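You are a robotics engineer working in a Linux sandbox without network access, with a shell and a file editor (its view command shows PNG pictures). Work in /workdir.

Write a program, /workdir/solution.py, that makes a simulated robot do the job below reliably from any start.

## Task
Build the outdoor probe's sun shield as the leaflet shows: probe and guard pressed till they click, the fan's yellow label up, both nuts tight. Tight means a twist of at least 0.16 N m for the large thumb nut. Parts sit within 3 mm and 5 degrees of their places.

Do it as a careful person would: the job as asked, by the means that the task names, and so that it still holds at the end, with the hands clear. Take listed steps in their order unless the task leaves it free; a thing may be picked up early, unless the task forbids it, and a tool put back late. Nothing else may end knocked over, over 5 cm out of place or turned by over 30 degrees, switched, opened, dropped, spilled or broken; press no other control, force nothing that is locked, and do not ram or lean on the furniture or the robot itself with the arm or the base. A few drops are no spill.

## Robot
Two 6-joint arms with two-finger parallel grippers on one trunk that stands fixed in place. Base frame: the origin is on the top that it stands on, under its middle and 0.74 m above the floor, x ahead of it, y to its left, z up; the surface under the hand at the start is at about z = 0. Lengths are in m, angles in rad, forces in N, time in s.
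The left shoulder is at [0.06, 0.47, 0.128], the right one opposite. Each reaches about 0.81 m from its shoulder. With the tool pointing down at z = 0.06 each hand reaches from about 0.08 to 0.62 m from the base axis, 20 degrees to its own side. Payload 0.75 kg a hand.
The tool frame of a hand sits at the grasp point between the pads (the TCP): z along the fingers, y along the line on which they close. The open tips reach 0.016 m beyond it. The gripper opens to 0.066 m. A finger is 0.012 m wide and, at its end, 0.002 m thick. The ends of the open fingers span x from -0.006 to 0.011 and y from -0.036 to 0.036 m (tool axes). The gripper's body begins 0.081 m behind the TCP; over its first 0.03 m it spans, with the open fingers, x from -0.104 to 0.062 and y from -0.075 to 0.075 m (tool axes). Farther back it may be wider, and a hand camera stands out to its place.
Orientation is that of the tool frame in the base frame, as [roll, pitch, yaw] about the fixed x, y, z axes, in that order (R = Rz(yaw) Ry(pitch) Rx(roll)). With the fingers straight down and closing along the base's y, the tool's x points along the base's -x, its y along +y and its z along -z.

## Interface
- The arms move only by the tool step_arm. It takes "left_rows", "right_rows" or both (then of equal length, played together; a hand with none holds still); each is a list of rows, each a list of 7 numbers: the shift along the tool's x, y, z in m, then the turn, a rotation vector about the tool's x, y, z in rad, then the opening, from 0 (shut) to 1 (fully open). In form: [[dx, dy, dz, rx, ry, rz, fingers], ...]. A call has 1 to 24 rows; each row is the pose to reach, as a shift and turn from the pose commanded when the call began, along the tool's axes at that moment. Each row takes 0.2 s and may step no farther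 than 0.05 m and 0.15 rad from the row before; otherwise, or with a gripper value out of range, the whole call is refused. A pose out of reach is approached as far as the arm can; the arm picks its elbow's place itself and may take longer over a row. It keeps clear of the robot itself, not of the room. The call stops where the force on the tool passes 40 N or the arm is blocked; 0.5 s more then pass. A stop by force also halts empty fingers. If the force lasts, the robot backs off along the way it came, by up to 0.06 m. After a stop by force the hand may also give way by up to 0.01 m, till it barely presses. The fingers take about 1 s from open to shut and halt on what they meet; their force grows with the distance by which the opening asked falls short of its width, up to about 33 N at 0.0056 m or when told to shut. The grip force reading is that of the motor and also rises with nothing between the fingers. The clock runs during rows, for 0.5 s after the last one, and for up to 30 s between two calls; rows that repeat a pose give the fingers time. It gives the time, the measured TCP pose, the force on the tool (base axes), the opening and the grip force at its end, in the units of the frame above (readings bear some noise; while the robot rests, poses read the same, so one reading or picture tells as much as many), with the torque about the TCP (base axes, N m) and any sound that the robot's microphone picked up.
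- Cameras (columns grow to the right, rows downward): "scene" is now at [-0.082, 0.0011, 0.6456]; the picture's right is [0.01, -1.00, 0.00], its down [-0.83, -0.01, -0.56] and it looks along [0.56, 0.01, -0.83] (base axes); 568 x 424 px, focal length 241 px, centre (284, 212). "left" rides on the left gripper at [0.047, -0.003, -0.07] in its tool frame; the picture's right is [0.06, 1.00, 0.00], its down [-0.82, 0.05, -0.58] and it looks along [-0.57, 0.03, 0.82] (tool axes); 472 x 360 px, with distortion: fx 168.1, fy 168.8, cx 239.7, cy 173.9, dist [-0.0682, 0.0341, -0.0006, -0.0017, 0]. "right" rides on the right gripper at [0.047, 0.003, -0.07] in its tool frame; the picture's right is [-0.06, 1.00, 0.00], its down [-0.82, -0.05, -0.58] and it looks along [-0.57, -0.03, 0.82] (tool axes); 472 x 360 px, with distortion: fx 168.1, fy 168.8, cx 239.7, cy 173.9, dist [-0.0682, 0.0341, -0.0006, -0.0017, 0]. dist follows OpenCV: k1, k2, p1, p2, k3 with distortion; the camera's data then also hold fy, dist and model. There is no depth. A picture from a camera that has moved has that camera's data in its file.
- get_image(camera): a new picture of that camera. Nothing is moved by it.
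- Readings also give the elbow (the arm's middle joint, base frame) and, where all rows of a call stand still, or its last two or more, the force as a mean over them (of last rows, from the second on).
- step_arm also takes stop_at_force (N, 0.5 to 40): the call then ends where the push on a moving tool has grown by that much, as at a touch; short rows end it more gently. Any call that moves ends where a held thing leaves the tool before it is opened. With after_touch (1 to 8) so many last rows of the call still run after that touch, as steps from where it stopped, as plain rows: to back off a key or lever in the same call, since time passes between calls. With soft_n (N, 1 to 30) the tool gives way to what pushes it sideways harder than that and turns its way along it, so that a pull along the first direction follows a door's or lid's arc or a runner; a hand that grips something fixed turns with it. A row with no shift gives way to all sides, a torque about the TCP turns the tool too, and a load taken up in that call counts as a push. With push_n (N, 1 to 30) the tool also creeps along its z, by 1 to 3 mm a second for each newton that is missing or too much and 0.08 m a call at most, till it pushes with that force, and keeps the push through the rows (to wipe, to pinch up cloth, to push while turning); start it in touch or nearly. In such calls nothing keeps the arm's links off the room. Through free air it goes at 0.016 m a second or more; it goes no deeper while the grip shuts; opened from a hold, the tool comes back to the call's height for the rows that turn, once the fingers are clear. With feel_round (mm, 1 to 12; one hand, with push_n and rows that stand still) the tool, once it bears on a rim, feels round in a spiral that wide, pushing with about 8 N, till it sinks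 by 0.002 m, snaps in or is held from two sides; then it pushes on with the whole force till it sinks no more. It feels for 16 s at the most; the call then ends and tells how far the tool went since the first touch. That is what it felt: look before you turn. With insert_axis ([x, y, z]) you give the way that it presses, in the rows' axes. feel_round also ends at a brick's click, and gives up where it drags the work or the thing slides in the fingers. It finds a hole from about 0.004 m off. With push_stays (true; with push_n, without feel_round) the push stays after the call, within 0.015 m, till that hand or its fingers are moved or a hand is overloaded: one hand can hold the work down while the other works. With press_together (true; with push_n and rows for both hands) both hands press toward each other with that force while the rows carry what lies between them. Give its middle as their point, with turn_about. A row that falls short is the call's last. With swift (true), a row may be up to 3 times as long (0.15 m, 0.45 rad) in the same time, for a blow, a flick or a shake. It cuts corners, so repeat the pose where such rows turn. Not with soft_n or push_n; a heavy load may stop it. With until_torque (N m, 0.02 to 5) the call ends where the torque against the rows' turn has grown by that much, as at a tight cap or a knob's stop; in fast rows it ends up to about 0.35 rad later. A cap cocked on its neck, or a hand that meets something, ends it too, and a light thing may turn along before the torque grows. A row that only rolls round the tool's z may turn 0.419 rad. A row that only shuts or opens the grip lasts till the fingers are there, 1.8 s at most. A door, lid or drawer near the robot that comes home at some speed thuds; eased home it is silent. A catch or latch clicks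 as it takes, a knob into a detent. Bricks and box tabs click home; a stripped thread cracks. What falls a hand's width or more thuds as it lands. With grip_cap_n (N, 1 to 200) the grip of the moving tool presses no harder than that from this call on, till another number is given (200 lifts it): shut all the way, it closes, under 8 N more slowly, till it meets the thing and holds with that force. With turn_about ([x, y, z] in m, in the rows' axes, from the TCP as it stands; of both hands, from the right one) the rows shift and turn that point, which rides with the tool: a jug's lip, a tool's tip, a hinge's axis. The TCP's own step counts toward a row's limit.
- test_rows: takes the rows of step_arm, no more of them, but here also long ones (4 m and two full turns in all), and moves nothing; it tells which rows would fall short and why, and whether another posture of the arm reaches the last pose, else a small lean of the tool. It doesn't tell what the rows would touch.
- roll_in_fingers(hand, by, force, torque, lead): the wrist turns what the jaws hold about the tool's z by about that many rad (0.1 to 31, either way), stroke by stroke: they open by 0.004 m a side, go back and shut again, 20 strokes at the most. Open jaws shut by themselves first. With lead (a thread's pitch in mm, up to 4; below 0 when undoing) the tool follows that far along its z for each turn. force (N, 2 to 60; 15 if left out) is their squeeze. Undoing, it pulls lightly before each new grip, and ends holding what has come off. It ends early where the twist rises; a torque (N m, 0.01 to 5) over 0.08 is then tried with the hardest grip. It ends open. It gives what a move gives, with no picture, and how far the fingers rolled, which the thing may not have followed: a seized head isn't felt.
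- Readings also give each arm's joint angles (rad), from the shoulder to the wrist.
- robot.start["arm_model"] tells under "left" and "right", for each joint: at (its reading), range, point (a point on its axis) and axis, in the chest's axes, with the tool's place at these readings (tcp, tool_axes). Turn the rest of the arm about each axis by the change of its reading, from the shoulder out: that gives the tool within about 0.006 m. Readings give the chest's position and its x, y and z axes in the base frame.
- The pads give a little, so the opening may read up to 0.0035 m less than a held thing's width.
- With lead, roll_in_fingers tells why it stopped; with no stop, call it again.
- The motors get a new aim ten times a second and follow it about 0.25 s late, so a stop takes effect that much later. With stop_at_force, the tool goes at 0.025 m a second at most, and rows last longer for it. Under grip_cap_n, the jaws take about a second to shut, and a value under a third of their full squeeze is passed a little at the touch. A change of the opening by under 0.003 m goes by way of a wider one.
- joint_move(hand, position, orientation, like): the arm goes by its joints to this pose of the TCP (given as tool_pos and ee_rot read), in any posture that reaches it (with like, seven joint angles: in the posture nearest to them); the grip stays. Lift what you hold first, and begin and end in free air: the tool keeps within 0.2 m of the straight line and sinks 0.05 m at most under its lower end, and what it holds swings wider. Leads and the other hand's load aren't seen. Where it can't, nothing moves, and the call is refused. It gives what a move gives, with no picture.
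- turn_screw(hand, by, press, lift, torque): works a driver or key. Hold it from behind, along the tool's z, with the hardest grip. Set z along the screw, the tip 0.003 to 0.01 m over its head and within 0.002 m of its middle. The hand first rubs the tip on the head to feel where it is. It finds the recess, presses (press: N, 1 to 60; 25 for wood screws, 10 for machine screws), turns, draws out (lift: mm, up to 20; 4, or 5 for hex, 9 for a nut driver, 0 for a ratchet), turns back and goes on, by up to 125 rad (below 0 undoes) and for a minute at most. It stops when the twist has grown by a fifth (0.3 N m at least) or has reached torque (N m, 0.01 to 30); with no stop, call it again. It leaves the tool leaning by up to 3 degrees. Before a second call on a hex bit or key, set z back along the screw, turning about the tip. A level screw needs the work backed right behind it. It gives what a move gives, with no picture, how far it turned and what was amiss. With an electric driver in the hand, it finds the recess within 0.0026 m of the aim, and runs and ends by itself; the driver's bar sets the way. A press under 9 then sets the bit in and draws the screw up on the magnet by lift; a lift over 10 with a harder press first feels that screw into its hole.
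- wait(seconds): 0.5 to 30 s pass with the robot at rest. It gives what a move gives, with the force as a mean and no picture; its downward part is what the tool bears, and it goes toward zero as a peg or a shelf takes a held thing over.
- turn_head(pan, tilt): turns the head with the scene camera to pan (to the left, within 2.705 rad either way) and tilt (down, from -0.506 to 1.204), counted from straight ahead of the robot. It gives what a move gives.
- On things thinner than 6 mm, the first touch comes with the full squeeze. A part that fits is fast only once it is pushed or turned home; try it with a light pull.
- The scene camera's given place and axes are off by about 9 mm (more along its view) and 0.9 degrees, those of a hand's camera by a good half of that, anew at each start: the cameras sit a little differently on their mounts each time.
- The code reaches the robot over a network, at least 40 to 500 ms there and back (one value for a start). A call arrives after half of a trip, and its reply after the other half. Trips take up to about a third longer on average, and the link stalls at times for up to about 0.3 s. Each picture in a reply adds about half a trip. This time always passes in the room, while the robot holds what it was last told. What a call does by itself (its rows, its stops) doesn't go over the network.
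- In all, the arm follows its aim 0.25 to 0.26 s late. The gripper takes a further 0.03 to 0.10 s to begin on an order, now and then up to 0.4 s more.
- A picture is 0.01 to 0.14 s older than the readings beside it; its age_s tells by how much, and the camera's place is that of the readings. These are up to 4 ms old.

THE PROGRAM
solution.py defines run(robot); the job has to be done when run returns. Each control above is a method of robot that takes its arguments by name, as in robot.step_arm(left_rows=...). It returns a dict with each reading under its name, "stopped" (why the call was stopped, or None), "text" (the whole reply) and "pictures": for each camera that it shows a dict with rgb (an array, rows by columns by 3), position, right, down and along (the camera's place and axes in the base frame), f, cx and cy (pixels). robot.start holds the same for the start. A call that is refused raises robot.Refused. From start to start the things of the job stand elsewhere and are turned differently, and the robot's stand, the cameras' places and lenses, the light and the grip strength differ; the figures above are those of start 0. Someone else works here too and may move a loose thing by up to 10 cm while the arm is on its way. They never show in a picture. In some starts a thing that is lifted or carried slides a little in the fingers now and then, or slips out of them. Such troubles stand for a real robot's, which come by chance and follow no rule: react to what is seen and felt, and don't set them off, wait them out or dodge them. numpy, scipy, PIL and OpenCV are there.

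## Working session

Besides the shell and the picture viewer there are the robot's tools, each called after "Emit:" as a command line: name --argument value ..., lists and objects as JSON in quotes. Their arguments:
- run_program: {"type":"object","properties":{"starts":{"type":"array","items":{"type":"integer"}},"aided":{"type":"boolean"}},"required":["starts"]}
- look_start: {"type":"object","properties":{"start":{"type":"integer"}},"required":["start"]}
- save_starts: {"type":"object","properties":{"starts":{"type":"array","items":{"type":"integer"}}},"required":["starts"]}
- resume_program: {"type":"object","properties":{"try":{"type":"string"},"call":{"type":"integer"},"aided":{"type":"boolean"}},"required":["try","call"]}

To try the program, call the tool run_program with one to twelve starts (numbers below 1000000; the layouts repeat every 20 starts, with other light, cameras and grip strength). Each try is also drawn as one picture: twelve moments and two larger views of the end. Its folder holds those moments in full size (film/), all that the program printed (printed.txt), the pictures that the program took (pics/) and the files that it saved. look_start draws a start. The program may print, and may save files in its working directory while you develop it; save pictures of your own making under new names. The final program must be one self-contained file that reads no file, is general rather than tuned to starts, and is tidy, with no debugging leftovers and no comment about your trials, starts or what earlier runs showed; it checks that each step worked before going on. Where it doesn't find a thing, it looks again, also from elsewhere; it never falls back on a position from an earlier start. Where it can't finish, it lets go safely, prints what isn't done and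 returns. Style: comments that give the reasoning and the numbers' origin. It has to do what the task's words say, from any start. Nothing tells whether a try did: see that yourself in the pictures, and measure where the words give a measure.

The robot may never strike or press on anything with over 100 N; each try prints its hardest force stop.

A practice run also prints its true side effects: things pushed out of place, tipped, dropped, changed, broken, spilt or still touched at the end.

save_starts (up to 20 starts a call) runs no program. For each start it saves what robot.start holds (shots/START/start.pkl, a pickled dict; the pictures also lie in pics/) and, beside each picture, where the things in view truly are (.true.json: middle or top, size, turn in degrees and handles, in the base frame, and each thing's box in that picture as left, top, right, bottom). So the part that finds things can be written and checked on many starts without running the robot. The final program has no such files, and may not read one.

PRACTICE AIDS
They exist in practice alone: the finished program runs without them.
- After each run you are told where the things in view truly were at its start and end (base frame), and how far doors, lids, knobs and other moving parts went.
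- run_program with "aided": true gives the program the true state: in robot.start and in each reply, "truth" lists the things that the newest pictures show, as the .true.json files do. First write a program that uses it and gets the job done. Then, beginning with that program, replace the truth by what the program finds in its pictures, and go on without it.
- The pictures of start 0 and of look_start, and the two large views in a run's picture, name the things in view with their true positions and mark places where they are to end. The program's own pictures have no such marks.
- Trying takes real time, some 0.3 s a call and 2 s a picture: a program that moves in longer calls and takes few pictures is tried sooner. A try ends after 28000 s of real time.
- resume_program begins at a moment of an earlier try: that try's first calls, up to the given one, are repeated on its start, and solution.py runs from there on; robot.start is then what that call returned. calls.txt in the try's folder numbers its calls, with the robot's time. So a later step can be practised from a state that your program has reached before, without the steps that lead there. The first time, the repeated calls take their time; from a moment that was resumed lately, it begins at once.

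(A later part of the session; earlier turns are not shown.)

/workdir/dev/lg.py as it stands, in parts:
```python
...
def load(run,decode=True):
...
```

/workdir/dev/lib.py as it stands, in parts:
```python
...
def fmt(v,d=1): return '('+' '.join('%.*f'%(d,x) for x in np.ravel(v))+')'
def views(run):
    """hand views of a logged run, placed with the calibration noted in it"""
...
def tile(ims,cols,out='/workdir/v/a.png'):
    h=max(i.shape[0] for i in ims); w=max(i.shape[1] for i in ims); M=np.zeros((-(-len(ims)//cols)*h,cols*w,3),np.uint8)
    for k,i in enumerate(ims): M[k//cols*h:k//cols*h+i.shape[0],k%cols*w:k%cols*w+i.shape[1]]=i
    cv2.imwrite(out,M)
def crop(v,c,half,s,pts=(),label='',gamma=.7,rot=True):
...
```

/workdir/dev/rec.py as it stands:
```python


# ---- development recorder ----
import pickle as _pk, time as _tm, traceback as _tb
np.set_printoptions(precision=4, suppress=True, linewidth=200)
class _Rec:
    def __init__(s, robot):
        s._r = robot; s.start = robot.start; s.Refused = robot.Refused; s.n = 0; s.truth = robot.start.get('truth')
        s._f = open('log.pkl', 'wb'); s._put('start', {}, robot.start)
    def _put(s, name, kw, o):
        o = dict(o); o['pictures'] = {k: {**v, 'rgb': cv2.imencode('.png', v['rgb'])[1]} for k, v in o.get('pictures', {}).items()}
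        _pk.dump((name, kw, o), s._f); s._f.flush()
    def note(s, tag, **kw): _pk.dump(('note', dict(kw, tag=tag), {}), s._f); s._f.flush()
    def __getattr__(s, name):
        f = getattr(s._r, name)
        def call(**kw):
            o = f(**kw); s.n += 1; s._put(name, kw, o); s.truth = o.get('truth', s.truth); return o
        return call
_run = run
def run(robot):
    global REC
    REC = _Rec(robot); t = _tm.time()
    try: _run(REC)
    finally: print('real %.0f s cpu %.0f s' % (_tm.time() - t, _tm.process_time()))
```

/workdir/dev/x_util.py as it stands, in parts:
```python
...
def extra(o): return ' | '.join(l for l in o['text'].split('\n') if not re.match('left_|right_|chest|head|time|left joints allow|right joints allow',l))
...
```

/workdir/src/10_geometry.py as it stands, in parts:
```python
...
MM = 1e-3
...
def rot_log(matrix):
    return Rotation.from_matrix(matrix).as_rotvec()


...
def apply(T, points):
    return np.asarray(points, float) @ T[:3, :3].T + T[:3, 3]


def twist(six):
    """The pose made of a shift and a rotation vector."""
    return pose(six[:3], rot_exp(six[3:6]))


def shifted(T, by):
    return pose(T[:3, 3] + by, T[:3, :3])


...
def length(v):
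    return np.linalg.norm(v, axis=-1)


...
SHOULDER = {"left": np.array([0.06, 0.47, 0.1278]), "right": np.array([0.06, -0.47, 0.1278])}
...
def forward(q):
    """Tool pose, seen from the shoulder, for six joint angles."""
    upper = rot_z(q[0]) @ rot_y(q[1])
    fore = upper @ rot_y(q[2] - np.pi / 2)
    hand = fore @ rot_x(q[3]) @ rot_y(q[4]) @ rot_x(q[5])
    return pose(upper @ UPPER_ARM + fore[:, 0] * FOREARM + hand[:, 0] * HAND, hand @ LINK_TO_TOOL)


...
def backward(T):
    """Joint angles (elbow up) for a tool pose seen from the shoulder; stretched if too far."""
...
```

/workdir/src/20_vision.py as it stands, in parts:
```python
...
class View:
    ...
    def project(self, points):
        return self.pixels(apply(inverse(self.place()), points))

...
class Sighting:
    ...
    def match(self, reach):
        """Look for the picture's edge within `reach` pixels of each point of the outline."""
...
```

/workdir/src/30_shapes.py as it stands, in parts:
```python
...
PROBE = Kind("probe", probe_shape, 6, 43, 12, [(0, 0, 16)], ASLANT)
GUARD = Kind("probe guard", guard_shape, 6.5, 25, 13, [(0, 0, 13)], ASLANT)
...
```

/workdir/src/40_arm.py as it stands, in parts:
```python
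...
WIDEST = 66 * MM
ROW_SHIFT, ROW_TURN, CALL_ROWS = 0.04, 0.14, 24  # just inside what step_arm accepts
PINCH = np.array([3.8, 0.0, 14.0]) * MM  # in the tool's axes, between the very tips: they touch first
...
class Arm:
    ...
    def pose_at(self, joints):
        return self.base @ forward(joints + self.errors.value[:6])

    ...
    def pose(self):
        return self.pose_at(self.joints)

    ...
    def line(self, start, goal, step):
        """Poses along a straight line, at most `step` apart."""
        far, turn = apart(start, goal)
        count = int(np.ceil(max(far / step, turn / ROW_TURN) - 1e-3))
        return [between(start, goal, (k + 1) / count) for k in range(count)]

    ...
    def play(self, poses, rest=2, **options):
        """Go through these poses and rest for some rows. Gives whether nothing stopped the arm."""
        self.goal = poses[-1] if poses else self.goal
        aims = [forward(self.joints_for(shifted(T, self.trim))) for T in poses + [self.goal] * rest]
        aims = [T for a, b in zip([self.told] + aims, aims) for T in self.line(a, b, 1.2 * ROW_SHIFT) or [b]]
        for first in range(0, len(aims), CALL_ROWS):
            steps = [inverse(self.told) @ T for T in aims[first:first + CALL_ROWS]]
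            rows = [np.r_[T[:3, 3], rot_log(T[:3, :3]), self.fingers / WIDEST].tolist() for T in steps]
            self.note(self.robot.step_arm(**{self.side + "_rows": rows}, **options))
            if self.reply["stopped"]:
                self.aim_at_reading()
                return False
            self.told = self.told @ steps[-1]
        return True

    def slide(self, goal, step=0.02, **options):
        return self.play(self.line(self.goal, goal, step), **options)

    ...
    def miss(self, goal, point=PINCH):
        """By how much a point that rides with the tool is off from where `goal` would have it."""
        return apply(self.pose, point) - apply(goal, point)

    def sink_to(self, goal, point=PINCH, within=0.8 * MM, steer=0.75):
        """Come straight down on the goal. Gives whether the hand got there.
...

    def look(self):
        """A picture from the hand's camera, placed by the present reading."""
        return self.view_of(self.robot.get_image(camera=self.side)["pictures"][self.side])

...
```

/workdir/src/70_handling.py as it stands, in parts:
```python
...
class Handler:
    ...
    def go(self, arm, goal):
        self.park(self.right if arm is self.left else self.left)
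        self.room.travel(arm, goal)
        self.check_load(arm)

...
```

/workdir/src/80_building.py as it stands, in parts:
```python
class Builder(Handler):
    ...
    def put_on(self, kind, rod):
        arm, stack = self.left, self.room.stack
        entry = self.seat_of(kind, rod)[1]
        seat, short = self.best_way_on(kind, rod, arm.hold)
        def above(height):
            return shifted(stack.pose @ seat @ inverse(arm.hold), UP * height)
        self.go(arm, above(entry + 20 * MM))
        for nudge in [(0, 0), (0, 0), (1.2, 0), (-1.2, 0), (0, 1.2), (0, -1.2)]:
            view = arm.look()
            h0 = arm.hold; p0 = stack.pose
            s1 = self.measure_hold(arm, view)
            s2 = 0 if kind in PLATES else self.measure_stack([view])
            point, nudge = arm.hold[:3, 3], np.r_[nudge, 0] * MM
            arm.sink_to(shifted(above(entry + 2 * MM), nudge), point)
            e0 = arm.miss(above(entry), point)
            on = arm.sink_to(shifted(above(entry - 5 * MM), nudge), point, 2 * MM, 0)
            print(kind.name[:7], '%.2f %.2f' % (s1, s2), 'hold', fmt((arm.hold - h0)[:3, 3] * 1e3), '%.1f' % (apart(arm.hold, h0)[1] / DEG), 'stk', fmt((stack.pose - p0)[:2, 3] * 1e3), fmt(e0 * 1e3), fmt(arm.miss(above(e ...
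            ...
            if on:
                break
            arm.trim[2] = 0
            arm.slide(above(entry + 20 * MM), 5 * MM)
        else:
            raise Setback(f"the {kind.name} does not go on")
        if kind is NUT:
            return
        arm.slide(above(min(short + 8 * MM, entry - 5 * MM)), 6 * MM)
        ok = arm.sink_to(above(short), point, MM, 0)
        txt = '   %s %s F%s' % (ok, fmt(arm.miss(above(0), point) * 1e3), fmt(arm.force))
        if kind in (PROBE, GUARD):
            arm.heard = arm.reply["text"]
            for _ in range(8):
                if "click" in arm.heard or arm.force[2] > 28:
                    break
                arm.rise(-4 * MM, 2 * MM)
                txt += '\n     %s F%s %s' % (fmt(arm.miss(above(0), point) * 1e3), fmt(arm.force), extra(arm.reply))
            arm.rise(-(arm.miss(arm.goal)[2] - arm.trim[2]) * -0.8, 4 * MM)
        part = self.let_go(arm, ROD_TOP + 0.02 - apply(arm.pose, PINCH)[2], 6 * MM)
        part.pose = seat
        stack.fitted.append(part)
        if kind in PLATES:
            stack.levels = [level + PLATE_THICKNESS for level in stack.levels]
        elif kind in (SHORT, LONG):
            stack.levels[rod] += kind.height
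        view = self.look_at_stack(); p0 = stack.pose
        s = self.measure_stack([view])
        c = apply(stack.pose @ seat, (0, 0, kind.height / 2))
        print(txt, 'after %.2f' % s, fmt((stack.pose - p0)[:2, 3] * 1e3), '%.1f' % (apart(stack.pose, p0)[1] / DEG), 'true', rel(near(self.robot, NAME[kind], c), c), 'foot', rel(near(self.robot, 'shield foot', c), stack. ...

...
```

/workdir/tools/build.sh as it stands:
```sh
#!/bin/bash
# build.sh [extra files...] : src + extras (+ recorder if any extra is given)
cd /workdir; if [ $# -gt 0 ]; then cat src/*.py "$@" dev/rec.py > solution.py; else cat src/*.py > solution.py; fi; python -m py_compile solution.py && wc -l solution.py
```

Emit:
run_program --starts '[0,5,6]' --aided true

```text
start 0: the program crashed; ended at 15 s after 8 calls; force stops 0; side effects: none; picture: runs/011_start0/film.png
truly, at the start (base frame, m): shield foot middle [0.367, 0.107, 0.073], turned -90.0 degrees; louvre ring middle [0.269, 0.362, 0.012], turned 20.0 degrees; short spacer middle [0.4, -0.283, 0.013], turned 159.0 degrees; short spacer middle [0.276, -0.041, 0.013], turned -76.0 degrees; louvre ring middle [0.231, 0.134, 0.007], turned 90.0 degrees; short spacer middle [0.34, -0.149, 0.013], turned -76.0 degrees; louvre ring middle [0.409, 0.444, 0.012], turned -85.0 degrees; short spacer middle [0.422, 0.004, 0.008], turned -77.0 degrees; short spacer middle [0.458, -0.261, 0.013], turned -53.0 degrees; fan deck middle [0.421, 0.305, 0.017], turned -85.0 degrees; small fan middle [0.485, 0.096, 0.01], turned 47.0 degrees; shield roof middle [0.432, -0.083, 0.019], turned -90.0 degrees; long spacer middle [0.37, -0.304, 0.019], turned 140.0 degrees; long spacer middle [0.373, -0.187, 0.024], turned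 149.0 degrees; long probe middle [0.178, -0.209, 0.022], turned -161.0 degrees; sintered probe guard middle [0.233, 0.224, 0.018], turned 169.0 degrees
truly, at the end (base frame, m): shield foot middle [0.367, 0.107, 0.073], turned -90.0 degrees; louvre ring middle [0.269, 0.362, 0.012], turned 20.0 degrees; short spacer middle [0.4, -0.283, 0.013], turned 159.0 degrees; louvre ring middle [0.231, 0.134, 0.007], turned 90.0 degrees; short spacer middle [0.34, -0.149, 0.013], turned -76.0 degrees; louvre ring middle [0.409, 0.444, 0.012], turned -85.0 degrees; short spacer middle [0.422, 0.004, 0.008], turned -77.0 degrees; short spacer middle [0.458, -0.261, 0.013], turned -53.0 degrees; fan deck middle [0.421, 0.305, 0.017], turned -85.0 degrees; small fan middle [0.485, 0.096, 0.01], turned 47.0 degrees; shield roof middle [0.432, -0.083, 0.019], turned -90.0 degrees; long spacer middle [0.373, -0.187, 0.024], turned 149.0 degrees; large thumb nut middle [0.242, 0.039, 0.007], turned -136.0 degrees; green t-shirt middle [0.307, -0.488, 0.039], its own corners (two of the hem, then the upper outer ends) [[0.388, -0.492, 0.006], [0.312, -0.511, 0.005], [0.291, -0.39, 0.005], [0.368, -0.561, 0.007]], the middle of its top edge [0.215, -0.435, 0.006], 17% lying open; washing basket middle [0.422, -0.478, 0.043], turned -90.0 degrees; green parts board middle [0.345, 0.368, 0.005], turned -85.0 degrees
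real 16 s cpu 1 s
Traceback (most recent call last):
  File "solution.py", line 1166, in run
    try: _run(REC)
         ~~~~^^^^^
  File "solution.py", line 1134, in run
    if b is None: b,first=setup(robot),0
                          ~~~~~^^^^^^^
  File "solution.py", line 1129, in setup
    for pan,tilt in ((1.3,1.0),(-1.3,.8),(-2.3,1.0)): robot.turn_head(pan=pan,tilt=tilt); robot.get_image(camera='scene'); sync(b)
                                                                                                                           ~~~~^^^
  File "solution.py", line 1119, in sync
    k=KIND[t['name']]; P=upright(*t['centre'][:2],t['foot_top_z'][0],t['yaw']*DEG)
      ~~~~^^^^^^^^^^^
KeyError: 'green t-shirt'

start 5: the program crashed; ended at 136 s after 74 calls; force stops 0; side effects: sh guard is still touched; sh guard does not stay where it was left; picture: runs/011_start5/film.png
truly, at the start (base frame, m): shield foot middle [0.378, 0.105, 0.073], turned -89.0 degrees; louvre ring middle [0.262, 0.444, 0.012], turned -83.0 degrees; short spacer middle [0.134, -0.089, 0.008], turned 27.0 degrees; short spacer middle [0.335, -0.021, 0.013], turned 175.0 degrees; louvre ring middle [0.28, 0.305, 0.012], turned -83.0 degrees; short spacer middle [0.152, -0.195, 0.008], turned -132.0 degrees; short spacer middle [0.196, -0.053, 0.008], turned 26.0 degrees; louvre ring middle [0.401, 0.461, 0.012], turned -83.0 degrees; short spacer middle [0.269, 0.193, 0.008], turned -50.0 degrees; short spacer middle [0.5, 0.026, 0.008], turned 2.0 degrees; fan deck middle [0.419, 0.322, 0.017], turned -83.0 degrees; small fan middle [0.42, -0.218, 0.015], turned -94.0 degrees; shield roof middle [0.432, -0.083, 0.019], turned -90.0 degrees; long spacer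 middle [0.47, 0.107, 0.019], turned 129.0 degrees; long spacer middle [0.281, -0.111, 0.024], turned 34.0 degrees; long probe middle [0.5, 0.072, 0.022], turned -5.0 degrees
truly, at the end (base frame, m): shield foot middle [0.378, 0.105, 0.073], turned -89.0 degrees; louvre ring middle [0.262, 0.444, 0.012], turned -83.0 degrees; louvre ring middle [0.28, 0.305, 0.012], turned -83.0 degrees; short spacer middle [0.152, -0.195, 0.008], turned -132.0 degrees; louvre ring middle [0.401, 0.461, 0.012], turned -83.0 degrees; short spacer middle [0.5, 0.026, 0.008], turned 2.0 degrees; fan deck middle [0.419, 0.322, 0.017], turned -83.0 degrees; small fan middle [0.42, -0.218, 0.015], turned -94.0 degrees; shield roof middle [0.432, -0.083, 0.019], turned -90.0 degrees; long spacer middle [0.281, -0.111, 0.024], turned 34.0 degrees; long probe middle [0.377, 0.106, 0.041], turned 27.0 degrees; sintered probe guard middle [0.388, 0.105, 0.043], turned -24.0 degrees; large thumb nut middle [0.341, -0.271, 0.012], turned -53.0 degrees; large thumb nut middle [0.279, -0.262, 0.012], turned -104.0 degrees; green t-shirt middle [0.307, -0.488, 0.039], its own corners (two of the hem, then the upper outer ends) [[0.388, -0.492, 0.006], [0.312, -0.511, 0.005], [0.291, -0.39, 0.005], [0.368, -0.561, 0.007]], the middle of its top edge [0.215, -0.435, 0.006], 17% lying open; washing basket middle [0.422, -0.478, 0.043], turned -90.0 degrees
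16 0.8036072144288577
probe 0.80 0.61 hold (-0.2 0.1 -0.4) 0.8 stk (0.0 0.1) (0.1 -0.1 1.9) (0.0 -0.2 -4.5) True
   True (0.5 -0.2 0.4) F(-3.5 2.9 9.6)
     (0.7 -0.3 0.2) F(-6.5 5.7 15.9) 
     (1.2 -0.5 0.0) F(-9.3 9.2 20.8) 
     (1.9 -0.4 -0.4) F(-11.3 10.7 25.2) 
     (2.3 -0.5 -0.8) F(-12.7 13.2 27.8) 
     (3.4 -0.5 -2.4) F(-14.2 15.1 30.8)  after 0.87 (0.1 -0.4) 0.1 true (-0.5 1.8 0.5)T6 foot (-0.5 -0.2 0.0)T0
probe g 0.86 0.75 hold (0.4 -0.2 -1.3) 0.7 stk (-0.1 0.5) (0.3 0.4 1.6) (2.6 -1.1 0.5) False
probe g 0.86 0.70 hold (-0.1 0.0 -0.0) 0.6 stk (0.2 -0.3) (0.2 -2.4 13.2) (4.2 -5.8 0.7) False
probe g 0.81 0.70 hold (1.0 -0.1 -3.0) 2.3 stk (-0.3 0.3) (4.1 -2.1 17.6) (4.3 -3.0 -4.7) True
real 188 s cpu 4 s
Traceback (most recent call last):
  File "solution.py", line 1166, in run
    try: _run(REC)
         ~~~~^^^^^
  File "solution.py", line 1143, in run
    b.put_on(kind,rod)
    ~~~~~~~~^^^^^^^^^^
  File "solution.py", line 1061, in put_on
    arm.rise(-4 * MM, 2 * MM)
    ~~~~~~~~^^^^^^^^^^^^^^^^^
  File "solution.py", line 692, in rise
    return self.slide(shifted(self.goal, UP * by), step)
           ~~~~~~~~~~^^^^^^^^^^^^^^^^^^^^^^^^^^^^^^^^^^^
  File "solution.py", line 689, in slide
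    return self.play(self.line(self.goal, goal, step), **options)
           ~~~~~~~~~^^^^^^^^^^^^^^^^^^^^^^^^^^^^^^^^^^^^^^^^^^^^^
  File "solution.py", line 681, in play
    self.note(self.robot.step_arm(**{self.side + "_rows": rows}, **options))
              ~~~~~~~~~~~~~~~~~~~^^^^^^^^^^^^^^^^^^^^^^^^^^^^^^^^^^^^^^^^^^
  File "solution.py", line 1160, in call
    o = f(**kw); s.n += 1; s._put(name, kw, o); s.truth = o.get('truth', s.truth); return o
Refused: row 1 steps farther than a row can; nothing moved

start 6: the program crashed; ended at 26 s after 13 calls; force stops 0; side effects: none; picture: runs/011_start6/film.png
truly, at the start (base frame, m): shield foot middle [0.253, 0.107, 0.073], turned -7.0 degrees; louvre ring middle [0.302, 0.432, 0.012], turned -90.0 degrees; short spacer middle [0.481, -0.303, 0.008], turned 68.0 degrees; short spacer middle [0.547, -0.165, 0.008], turned -69.0 degrees; louvre ring middle [0.302, 0.292, 0.012], turned -90.0 degrees; short spacer middle [0.253, -0.03, 0.013], turned 143.0 degrees; short spacer middle [0.27, -0.194, 0.013], turned 58.0 degrees; louvre ring middle [0.442, 0.431, 0.012], turned -90.0 degrees; short spacer middle [0.43, 0.007, 0.008], turned 172.0 degrees; short spacer middle [0.167, -0.281, 0.008], turned -166.0 degrees; fan deck middle [0.442, 0.291, 0.017], turned -90.0 degrees; small fan middle [0.343, -0.218, 0.015], turned 18.0 degrees; shield roof middle [0.432, -0.083, 0.019], turned -90.0 degrees; long spacer middle [0.45, 0.045, 0.019], turned -3.0 degrees; long spacer middle [0.385, -0.279, 0.024], turned -93.0 degrees; long probe middle [0.233, -0.146, 0.027], turned -96.0 degrees
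truly, at the end (base frame, m): shield foot middle [0.253, 0.107, 0.073], turned -7.0 degrees; louvre ring middle [0.302, 0.432, 0.012], turned -90.0 degrees; short spacer middle [0.547, -0.165, 0.008], turned -69.0 degrees; louvre ring middle [0.302, 0.292, 0.012], turned -90.0 degrees; short spacer middle [0.253, -0.03, 0.013], turned 143.0 degrees; short spacer middle [0.27, -0.194, 0.013], turned 58.0 degrees; louvre ring middle [0.442, 0.431, 0.012], turned -90.0 degrees; short spacer middle [0.43, 0.007, 0.008], turned 172.0 degrees; short spacer middle [0.167, -0.281, 0.008], turned -166.0 degrees; fan deck middle [0.442, 0.291, 0.017], turned -90.0 degrees; small fan middle [0.343, -0.218, 0.015], turned 18.0 degrees; shield roof middle [0.432, -0.083, 0.019], turned -90.0 degrees; long spacer middle [0.45, 0.045, 0.019], turned -3.0 degrees; long spacer middle [0.385, -0.279, 0.024], turned -93.0 degrees; long probe middle [0.233, -0.146, 0.027], turned -96.0 degrees; sintered probe guard middle [0.102, -0.086, 0.013], turned -55.0 degrees
18 0.7644710578842315
real 26 s cpu 1 s
Traceback (most recent call last):
  File "solution.py", line 1166, in run
    try: _run(REC)
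         ~~~~^^^^^
  File "solution.py", line 1134, in run
    if b is None: b,first=setup(robot),0
                          ~~~~~^^^^^^^
  File "solution.py", line 1131, in setup
    print(len(b.room.loose),b.measure_stack([b.look_at_stack(-.5),b.look_at_stack(.5)])); sync(b); return b
                                                                                          ~~~~^^^
  File "solution.py", line 1119, in sync
    k=KIND[t['name']]; P=upright(*t['centre'][:2],t['foot_top_z'][0],t['yaw']*DEG)
      ~~~~^^^^^^^^^^^
KeyError: 'green t-shirt'
```

```bash
cd /workdir/dev && sed -i 's/            self.told = self.told @ steps\[-1\]/            self.told = aims[first + len(steps) - 1]/' ../src/40_arm.py && sed -i "s/        k=KIND\[t\['name'\]\]; P=/        if t['name'] not in KIND: continue\n        k=KIND[t['name']]; P=/" x_aided.py && python - <<'EOF'
from lib import *
L=lg.load('011_start5',False); n=0
def rp(o,s='left'): return pose(o[s+'_tool_pos']-SHOULDER[s],Rotation.from_euler('xyz',o[s+'_ee_rot']).as_matrix())
cmd=rp(L[0][2])
for name,kw,o in L[1:]:
    if name=='note': continue
    n+=1
    if 'left_rows' in kw:
        cmd=cmd@twist(np.array(kw['left_rows'][-1][:6])); q=backward(rp(o)); T=forward(q)
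        J=np.stack([np.r_[(forward(q+1e-6*e)-T)[:3,3],rot_log(forward(q+1e-6*e)[:3,:3]@T[:3,:3].T)]/1e-6 for e in np.eye(6)],1)
        tau=J.T@np.r_[o.get('left_mean force',o['left_ft_force']),o['left_ft_torque']]
        if 22<n<40: print(n,o['left_tool_pos'],fmt((q-backward(cmd))*1e3),fmt(tau,2),[l for l in o['text'].split('\n') if not re.match('left_|right_|chest|head|time|left joints',l)],[(t['centre'],t['tilt']) for t in o['truth'] if 'long probe' in t['name']])
EOF
```

```text
23 [0.3775, 0.1072, 0.0621] (2.6 -4.8 -6.6 -4.2 0.8 2.6) (-0.19 -0.99 -0.77 0.10 -0.10 -0.01) [] [([0.379, 0.105, 0.055], 1)]
24 [0.3766, 0.1073, 0.0554] (1.5 -3.0 -9.5 -4.6 5.7 3.3) (0.07 -1.12 -0.52 0.10 0.23 -0.03) [] [([0.378, 0.105, 0.048], 1)]
25 [0.3767, 0.1073, 0.0522] (0.7 -10.0 -10.7 -4.2 10.6 8.8) (-0.23 -2.86 -1.00 0.20 0.56 0.03) [] [([0.378, 0.105, 0.045], 1)]
26 [0.3764, 0.1072, 0.049] (-0.8 -10.3 -11.8 -3.7 14.5 7.8) (-0.50 -3.52 -1.53 0.29 0.43 0.02) ['heard: snap'] [([0.378, 0.105, 0.042], 1)]
27 [0.3764, 0.1072, 0.0488] (-0.4 -11.9 -10.4 -4.1 12.4 8.5) (-0.06 -3.26 -1.00 0.27 0.71 0.00) [] [([0.378, 0.105, 0.041], 1)]
28 [0.3768, 0.1072, 0.0479] (-0.3 -12.2 -10.7 -1.8 12.7 7.4) (-0.18 -3.98 -1.25 0.25 0.82 -0.03) [] [([0.378, 0.105, 0.041], 1)]
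29 [0.3769, 0.1071, 0.0477] (-1.4 -20.3 -12.3 -2.4 19.6 13.0) (-0.46 -6.51 -1.73 0.43 1.42 0.07) [] [([0.378, 0.105, 0.04], 1)]
30 [0.3773, 0.107, 0.0475] (-2.3 -27.3 -13.6 -0.9 25.2 15.2) (-0.35 -8.45 -1.68 0.48 2.19 0.07) [] [([0.378, 0.105, 0.04], 0)]
31 [0.3779, 0.1071, 0.047] (-2.4 -35.9 -10.3 4.8 24.5 16.3) (-0.51 -10.28 -2.19 0.62 2.56 0.07) [] [([0.379, 0.105, 0.04], 2)]
32 [0.3782, 0.1071, 0.0466] (-2.2 -43.0 -11.8 1.7 30.0 22.6) (-0.28 -11.26 -2.01 0.74 3.03 0.12) [] [([0.379, 0.105, 0.04], 3)]
33 [0.3792, 0.1071, 0.045] (-0.8 -47.7 -12.4 1.9 31.2 26.1) (-0.22 -12.44 -2.03 0.81 3.45 0.16) [] [([0.38, 0.105, 0.041], 4)]
34 [0.3794, 0.1075, 0.0454] (5.2 -7.4 -4.1 10.6 -6.9 -4.0) (0.84 -1.51 -1.38 0.66 -0.26 0.03) [] [([0.38, 0.105, 0.041], 5)]
35 [0.3774, 0.107, 0.0453] (1.9 -7.7 -5.2 3.1 -1.9 5.7) (0.36 -1.46 -1.01 0.41 -0.10 0.07) [] [([0.379, 0.105, 0.041], 4)]
36 [0.3739, 0.1096, 0.1622] (-0.9 21.0 5.7 1.3 2.5 -3.3) (-0.19 1.12 0.61 -0.23 -0.21 -0.01) [] [([0.378, 0.107, 0.041], 6)]
37 [0.363, 0.1066, 0.185] (-4.2 -1.2 2.3 1.2 1.5 -5.4) (0.10 0.63 1.78 -0.13 1.04 -0.05) [] [([0.378, 0.107, 0.041], 6)]
```

```bash
cd /workdir
python - <<'EOF'
p='/workdir/src/40_arm.py'; s=open(p).read()
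s=s.replace('''    def look(self):''','''    def press(self, newtons, point=PINCH):
        """Bear straight down from where the hand is; with 0 newtons, just let the joints go slack.

        An aim straight below would push as hard outward as down, so each joint is wound up by
        its own share of the force.
        """
        height = apply(self.pose, point)[2]
        levers = np.array([apply(self.pose_at(self.joints + 1e-5 * axis), point)[2] - height for axis in np.eye(6)]) / 1e-5
        start, self.trim = shifted(self.goal, self.trim), np.zeros(3)
        self.play(self.line(start, self.pose_at(self.joints - newtons * levers / STIFFNESS), 4 * MM))

    def look(self):''')
s=s.replace("ROW_SHIFT, ROW_TURN,","STIFFNESS = np.array([150, 265, 200, 80, 90, 10])  # N m per rad, from the joints' lag under load\nROW_SHIFT, ROW_TURN,",1)
open(p,'w').write(s)
p='/workdir/src/80_building.py'; s=open(p).read()
a=s.index("        arm.slide(above(min(short"); b=s.index("        part = self.let_go")
s=s[:a]+'''        if kind in (PROBE, GUARD):
            if "snap" not in arm.heard:
                arm.sink_to(above(3 * MM), point, MM, 0)
            txt = '   %s F%s %s' % (fmt(arm.miss(above(0), point) * 1e3), fmt(arm.force), "snap" in arm.heard)
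            for newtons in (6, 9, 12, 16, 20, 25):
                if "snap" in arm.heard:
                    break
                arm.press(newtons, point)
                txt += '\\n     %d %s F%s %s' % (newtons, fmt(arm.miss(above(0), point) * 1e3), fmt(arm.force), extra(arm.reply))
            arm.press(0)
        else:
            arm.slide(above(min(short + 8 * MM, entry - 5 * MM)), 6 * MM)
            ok = arm.sink_to(above(short), point, MM, 0)
            txt = '   %s %s F%s' % (ok, fmt(arm.miss(above(0), point) * 1e3), fmt(arm.force))
'''+s[b:]
s=s.replace("        self.go(arm, above(entry + 20 * MM))\n","        self.go(arm, above(entry + 20 * MM))\n        arm.heard = \"\"\n")
open(p,'w').write(s)
p='/workdir/dev/rec.py'; s=open(p).read()
s=s.replace("    finally:","    except Exception as e: print('CRASH', repr(e), [(f.name, f.lineno) for f in _tb.extract_tb(e.__traceback__)[1:]])\n    finally:"); open(p,'w').write(s)
EOF
tools/build.sh dev/x_util.py dev/x_aided.py
```

```text
1185 solution.py
```

Emit:
run_program --starts '[0,5,6]' --aided true

```text
start 0: the program ran to its end; ended at 170 s after 92 calls; force stops 0; side effects: none; picture: runs/012_start0/film.png
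truly, at the start (base frame, m): shield foot middle [0.367, 0.107, 0.073], turned -90.0 degrees; louvre ring middle [0.269, 0.362, 0.012], turned 20.0 degrees; short spacer middle [0.4, -0.283, 0.013], turned 159.0 degrees; short spacer middle [0.276, -0.041, 0.013], turned -76.0 degrees; louvre ring middle [0.231, 0.134, 0.007], turned 90.0 degrees; short spacer middle [0.34, -0.149, 0.013], turned -76.0 degrees; louvre ring middle [0.409, 0.444, 0.012], turned -85.0 degrees; short spacer middle [0.422, 0.004, 0.008], turned -77.0 degrees; short spacer middle [0.458, -0.261, 0.013], turned -53.0 degrees; fan deck middle [0.421, 0.305, 0.017], turned -85.0 degrees; small fan middle [0.485, 0.096, 0.01], turned 47.0 degrees; shield roof middle [0.432, -0.083, 0.019], turned -90.0 degrees; long spacer middle [0.37, -0.304, 0.019], turned 140.0 degrees; long spacer middle [0.373, -0.187, 0.024], turned 149.0 degrees; long probe middle [0.178, -0.209, 0.022], turned -161.0 degrees; sintered probe guard middle [0.233, 0.224, 0.018], turned 169.0 degrees
truly, at the end (base frame, m): shield foot middle [0.367, 0.107, 0.073], turned -90.0 degrees; louvre ring middle [0.269, 0.362, 0.012], turned 20.0 degrees; short spacer middle [0.4, -0.283, 0.013], turned 159.0 degrees; louvre ring middle [0.231, 0.134, 0.007], turned 90.0 degrees; short spacer middle [0.34, -0.149, 0.013], turned -76.0 degrees; louvre ring middle [0.409, 0.444, 0.012], turned -85.0 degrees; short spacer middle [0.422, 0.004, 0.008], turned -77.0 degrees; short spacer middle [0.458, -0.261, 0.013], turned -53.0 degrees; fan deck middle [0.421, 0.305, 0.017], turned -85.0 degrees; small fan middle [0.485, 0.096, 0.01], turned 47.0 degrees; shield roof middle [0.432, -0.083, 0.019], turned -90.0 degrees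; long spacer middle [0.37, -0.304, 0.019], turned 140.0 degrees; long spacer middle [0.373, -0.187, 0.024], turned 149.0 degrees; long probe middle [0.365, 0.111, 0.042], turned -75.0 degrees; sintered probe guard middle [0.392, 0.112, 0.022], turned -79.0 degrees; large thumb nut middle [0.098, -0.157, 0.007], turned 95.0 degrees
18 0.8245967741935484
probe 0.87 0.65 hold (-0.7 0.0 -1.9) 1.4 stk (0.6 -0.2) (-0.1 -0.2 1.7) (0.2 -0.3 -5.2) True
   (0.2 -0.3 0.8) F(-1.5 1.9 7.5) True after 0.87 (-0.6 0.1) 0.1 true (-0.0 0.7 0.5)T1 foot (-0.0 -0.3 0.0)T0
probe g 0.70 0.76 hold (0.7 -0.1 -1.0) 0.1 stk (0.7 0.1) (0.7 -0.5 1.9) (2.1 -1.4 0.4) False
probe g 0.95 0.78 hold (0.0 0.1 -0.2) 0.7 stk (-0.1 -0.2) (0.3 -2.8 17.2) (4.0 -7.1 0.5) False
probe g 0.95 0.80 hold (-0.0 0.1 -0.1) 0.7 stk (-0.1 -0.0) (2.5 -5.3 19.3) (2.8 -5.5 -5.2) True
   (6.1 -7.5 5.0) F(1.1 -0.2 9.6) False
     6 (6.4 -6.8 4.9) F(-0.0 -0.4 7.0) 
     9 (7.6 -6.2 4.8) F(0.0 -0.7 9.7) 
     12 (8.4 -5.7 4.5) F(-0.5 -0.6 14.0) 
     16 (8.3 -4.8 4.1) F(0.4 -2.1 16.6) 
     20 (8.3 -4.3 3.8) F(0.5 -2.8 22.2) 
     25 (6.0 4.3 -13.5) F(6.2 -7.1 11.1)  after 0.89 (-0.5 0.5) 0.1 true (25.0 4.4 -33.5)T89 foot (0.0 -0.6 0.0)T0
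SETBACK no way to take the louvre ring
SETBACK no way to take the louvre ring
SETBACK no way to take the louvre ring
CRASH TypeError('cannot unpack non-iterable NoneType object') [('run', 1160), ('put_on', 1042)]
real 171 s cpu 7 s

start 5: the program ran to its end; ended at 135 s after 73 calls; force stops 0; side effects: none; picture: runs/012_start5/film.png
truly, at the start (base frame, m): shield foot middle [0.378, 0.105, 0.073], turned -89.0 degrees; louvre ring middle [0.262, 0.444, 0.012], turned -83.0 degrees; short spacer middle [0.134, -0.089, 0.008], turned 27.0 degrees; short spacer middle [0.335, -0.021, 0.013], turned 175.0 degrees; louvre ring middle [0.28, 0.305, 0.012], turned -83.0 degrees; short spacer middle [0.152, -0.195, 0.008], turned -132.0 degrees; short spacer middle [0.196, -0.053, 0.008], turned 26.0 degrees; louvre ring middle [0.401, 0.461, 0.012], turned -83.0 degrees; short spacer middle [0.269, 0.193, 0.008], turned -50.0 degrees; short spacer middle [0.5, 0.026, 0.008], turned 2.0 degrees; fan deck middle [0.419, 0.322, 0.017], turned -83.0 degrees; small fan middle [0.42, -0.218, 0.015], turned -94.0 degrees; shield roof middle [0.432, -0.083, 0.019], turned -90.0 degrees; long spacer middle [0.47, 0.107, 0.019], turned 129.0 degrees; long spacer middle [0.281, -0.111, 0.024], turned 34.0 degrees; long probe middle [0.5, 0.072, 0.022], turned -5.0 degrees
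truly, at the end (base frame, m): shield foot middle [0.378, 0.105, 0.073], turned -89.0 degrees; louvre ring middle [0.262, 0.444, 0.012], turned -83.0 degrees; short spacer middle [0.335, -0.021, 0.013], turned 175.0 degrees; louvre ring middle [0.28, 0.305, 0.012], turned -83.0 degrees; short spacer middle [0.152, -0.195, 0.008], turned -132.0 degrees; louvre ring middle [0.401, 0.461, 0.012], turned -83.0 degrees; short spacer middle [0.5, 0.026, 0.008], turned 2.0 degrees; fan deck middle [0.419, 0.322, 0.017], turned -83.0 degrees; small fan middle [0.42, -0.218, 0.015], turned -94.0 degrees; shield roof middle [0.432, -0.083, 0.019], turned -90.0 degrees; long spacer middle [0.47, 0.107, 0.019], turned 129.0 degrees; long spacer middle [0.281, -0.111, 0.024], turned 34.0 degrees; long probe middle [0.378, 0.106, 0.041], turned 31.0 degrees; sintered probe guard middle [0.378, 0.106, 0.057], turned -27.0 degrees; large thumb nut middle [0.341, -0.271, 0.012], turned -53.0 degrees; large thumb nut middle [0.279, -0.262, 0.012], turned -104.0 degrees
16 0.8196392785571143
probe 0.84 0.60 hold (-0.0 -0.2 -0.5) 1.4 stk (-0.1 0.2) (0.3 -0.2 2.3) (0.3 -0.2 -5.5) True
   (0.3 -0.2 0.5) F(-3.8 1.9 9.8) True after 0.88 (0.1 -0.1) 0.0 true (-0.6 -0.5 0.5)T1 foot (-0.6 -0.5 0.0)T0
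probe g 0.95 0.79 hold (-0.1 -0.3 -1.8) 0.9 stk (0.0 -0.1) (0.1 -0.4 1.5) (-1.0 0.2 -5.1) True
   (-1.0 -0.2 3.8) F(0.2 -0.9 2.0) False
     6 (-1.4 0.5 2.0) F(1.2 -1.7 3.6) heard: snap after 0.91 (-0.4 0.3) 0.5 true (-0.2 0.2 1.5)T1 foot (-0.2 -0.8 0.0)T0
SETBACK no way to take the louvre ring
SETBACK no way to take the louvre ring
SETBACK no way to take the louvre ring
CRASH TypeError('cannot unpack non-iterable NoneType object') [('run', 1160), ('put_on', 1042)]
real 126 s cpu 6 s

start 6: the program ran to its end; ended at 153 s after 89 calls; force stops 0; side effects: none; picture: runs/012_start6/film.png
truly, at the start (base frame, m): shield foot middle [0.253, 0.107, 0.073], turned -7.0 degrees; louvre ring middle [0.302, 0.432, 0.012], turned -90.0 degrees; short spacer middle [0.481, -0.303, 0.008], turned 68.0 degrees; short spacer middle [0.547, -0.165, 0.008], turned -69.0 degrees; louvre ring middle [0.302, 0.292, 0.012], turned -90.0 degrees; short spacer middle [0.253, -0.03, 0.013], turned 143.0 degrees; short spacer middle [0.27, -0.194, 0.013], turned 58.0 degrees; louvre ring middle [0.442, 0.431, 0.012], turned -90.0 degrees; short spacer middle [0.43, 0.007, 0.008], turned 172.0 degrees; short spacer middle [0.167, -0.281, 0.008], turned -166.0 degrees; fan deck middle [0.442, 0.291, 0.017], turned -90.0 degrees; small fan middle [0.343, -0.218, 0.015], turned 18.0 degrees; shield roof middle [0.432, -0.083, 0.019], turned -90.0 degrees; long spacer middle [0.45, 0.045, 0.019], turned -3.0 degrees; long spacer middle [0.385, -0.279, 0.024], turned -93.0 degrees; long probe middle [0.233, -0.146, 0.027], turned -96.0 degrees
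truly, at the end (base frame, m): shield foot middle [0.255, 0.108, 0.073], turned -9.0 degrees; louvre ring middle [0.302, 0.432, 0.012], turned -90.0 degrees; short spacer middle [0.481, -0.303, 0.008], turned 68.0 degrees; louvre ring middle [0.302, 0.292, 0.012], turned -90.0 degrees; short spacer middle [0.253, -0.03, 0.013], turned 143.0 degrees; short spacer middle [0.27, -0.194, 0.013], turned 58.0 degrees; louvre ring middle [0.442, 0.431, 0.012], turned -90.0 degrees; short spacer middle [0.43, 0.007, 0.008], turned 172.0 degrees; short spacer middle [0.167, -0.281, 0.008], turned -166.0 degrees; fan deck middle [0.442, 0.291, 0.017], turned -90.0 degrees; small fan middle [0.343, -0.218, 0.015], turned 18.0 degrees; shield roof middle [0.432, -0.083, 0.019], turned -90.0 degrees; long spacer middle [0.45, 0.045, 0.019], turned -3.0 degrees; long spacer middle [0.385, -0.279, 0.024], turned -93.0 degrees; long probe middle [0.255, 0.111, 0.042], turned -110.0 degrees; sintered probe guard middle [0.276, 0.086, 0.022], turned 153.0 degrees
18 0.7505070993914807
probe 0.87 0.77 hold (-0.4 -0.1 0.6) 2.3 stk (0.1 0.1) (-0.0 0.5 2.0) (-0.0 -0.4 -4.5) True
   (-0.0 -0.4 1.5) F(-1.1 3.4 7.7) False
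     6 (-0.0 -0.3 0.9) F(0.8 -0.3 5.8) heard: snap after 0.76 (0.2 -0.1) 0.3 true (-1.4 0.7 1.5)T3 foot (-0.4 0.7 0.0)T0
probe g 0.79 0.85 hold (-0.3 -0.0 -0.5) 1.0 stk (0.2 0.1) (2.0 0.3 1.7) (0.6 -2.1 0.5) False
probe g 1.00 0.90 hold (-0.1 0.1 -0.1) 0.4 stk (-0.2 0.3) (1.2 -2.9 17.9) (2.3 -4.8 0.3) False
probe g 0.95 0.81 hold (-0.0 -0.1 -0.0) 0.1 stk (-0.2 -0.3) (3.1 -2.8 16.5) (3.8 -4.0 -4.7) True
   (3.3 -6.6 13.1) F(-2.9 3.5 12.2) False
     6 (3.5 -5.9 13.0) F(0.5 -0.8 8.9) 
     9 (3.4 -5.7 12.9) F(1.4 -1.4 11.3) 
     12 (3.5 -5.5 12.8) F(1.4 -1.4 14.1) 
     16 (3.6 -5.0 12.5) F(0.8 -0.9 17.9) 
     20 (3.6 -4.8 12.4) F(1.3 -2.3 22.4) 
     25 (3.5 -4.5 12.3) F(2.4 -3.5 28.2)  after 0.79 (2.1 0.8) 2.9 true (20.7 -21.1 -33.5)T89 foot (-0.3 0.9 0.0)T0
SETBACK no way to take the louvre ring
SETBACK no way to take the louvre ring
SETBACK no way to take the louvre ring
CRASH TypeError('cannot unpack non-iterable NoneType object') [('run', 1160), ('put_on', 1042)]
real 147 s cpu 7 s
```

```bash
cd /workdir/dev && python - <<'EOF'
from lib import *
ims=[]
for r in (0,5,6):
    V=[v for v in views(f'012_start{r}') if v.arm.side=='left']
    f=[t for t in V[0].truth if t['name']=='shield foot'][0]; c=np.r_[f['centre'][:2],.052]
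    W=[v for v in V if length(apply(v.tool,PINCH)[:2]-c[:2])<.03][2:5]
    for v in W:
        t=[t for t in v.truth if t['name']=='long probe']
        ims.append(crop(v,v.project(c),*((36,4) if v.opening<.03 else (24,6)),label=f'{r} {v.n} '+str([x['tilt'] for x in t])))
tile(ims,6)
EOF
```

```text
(no output)
```

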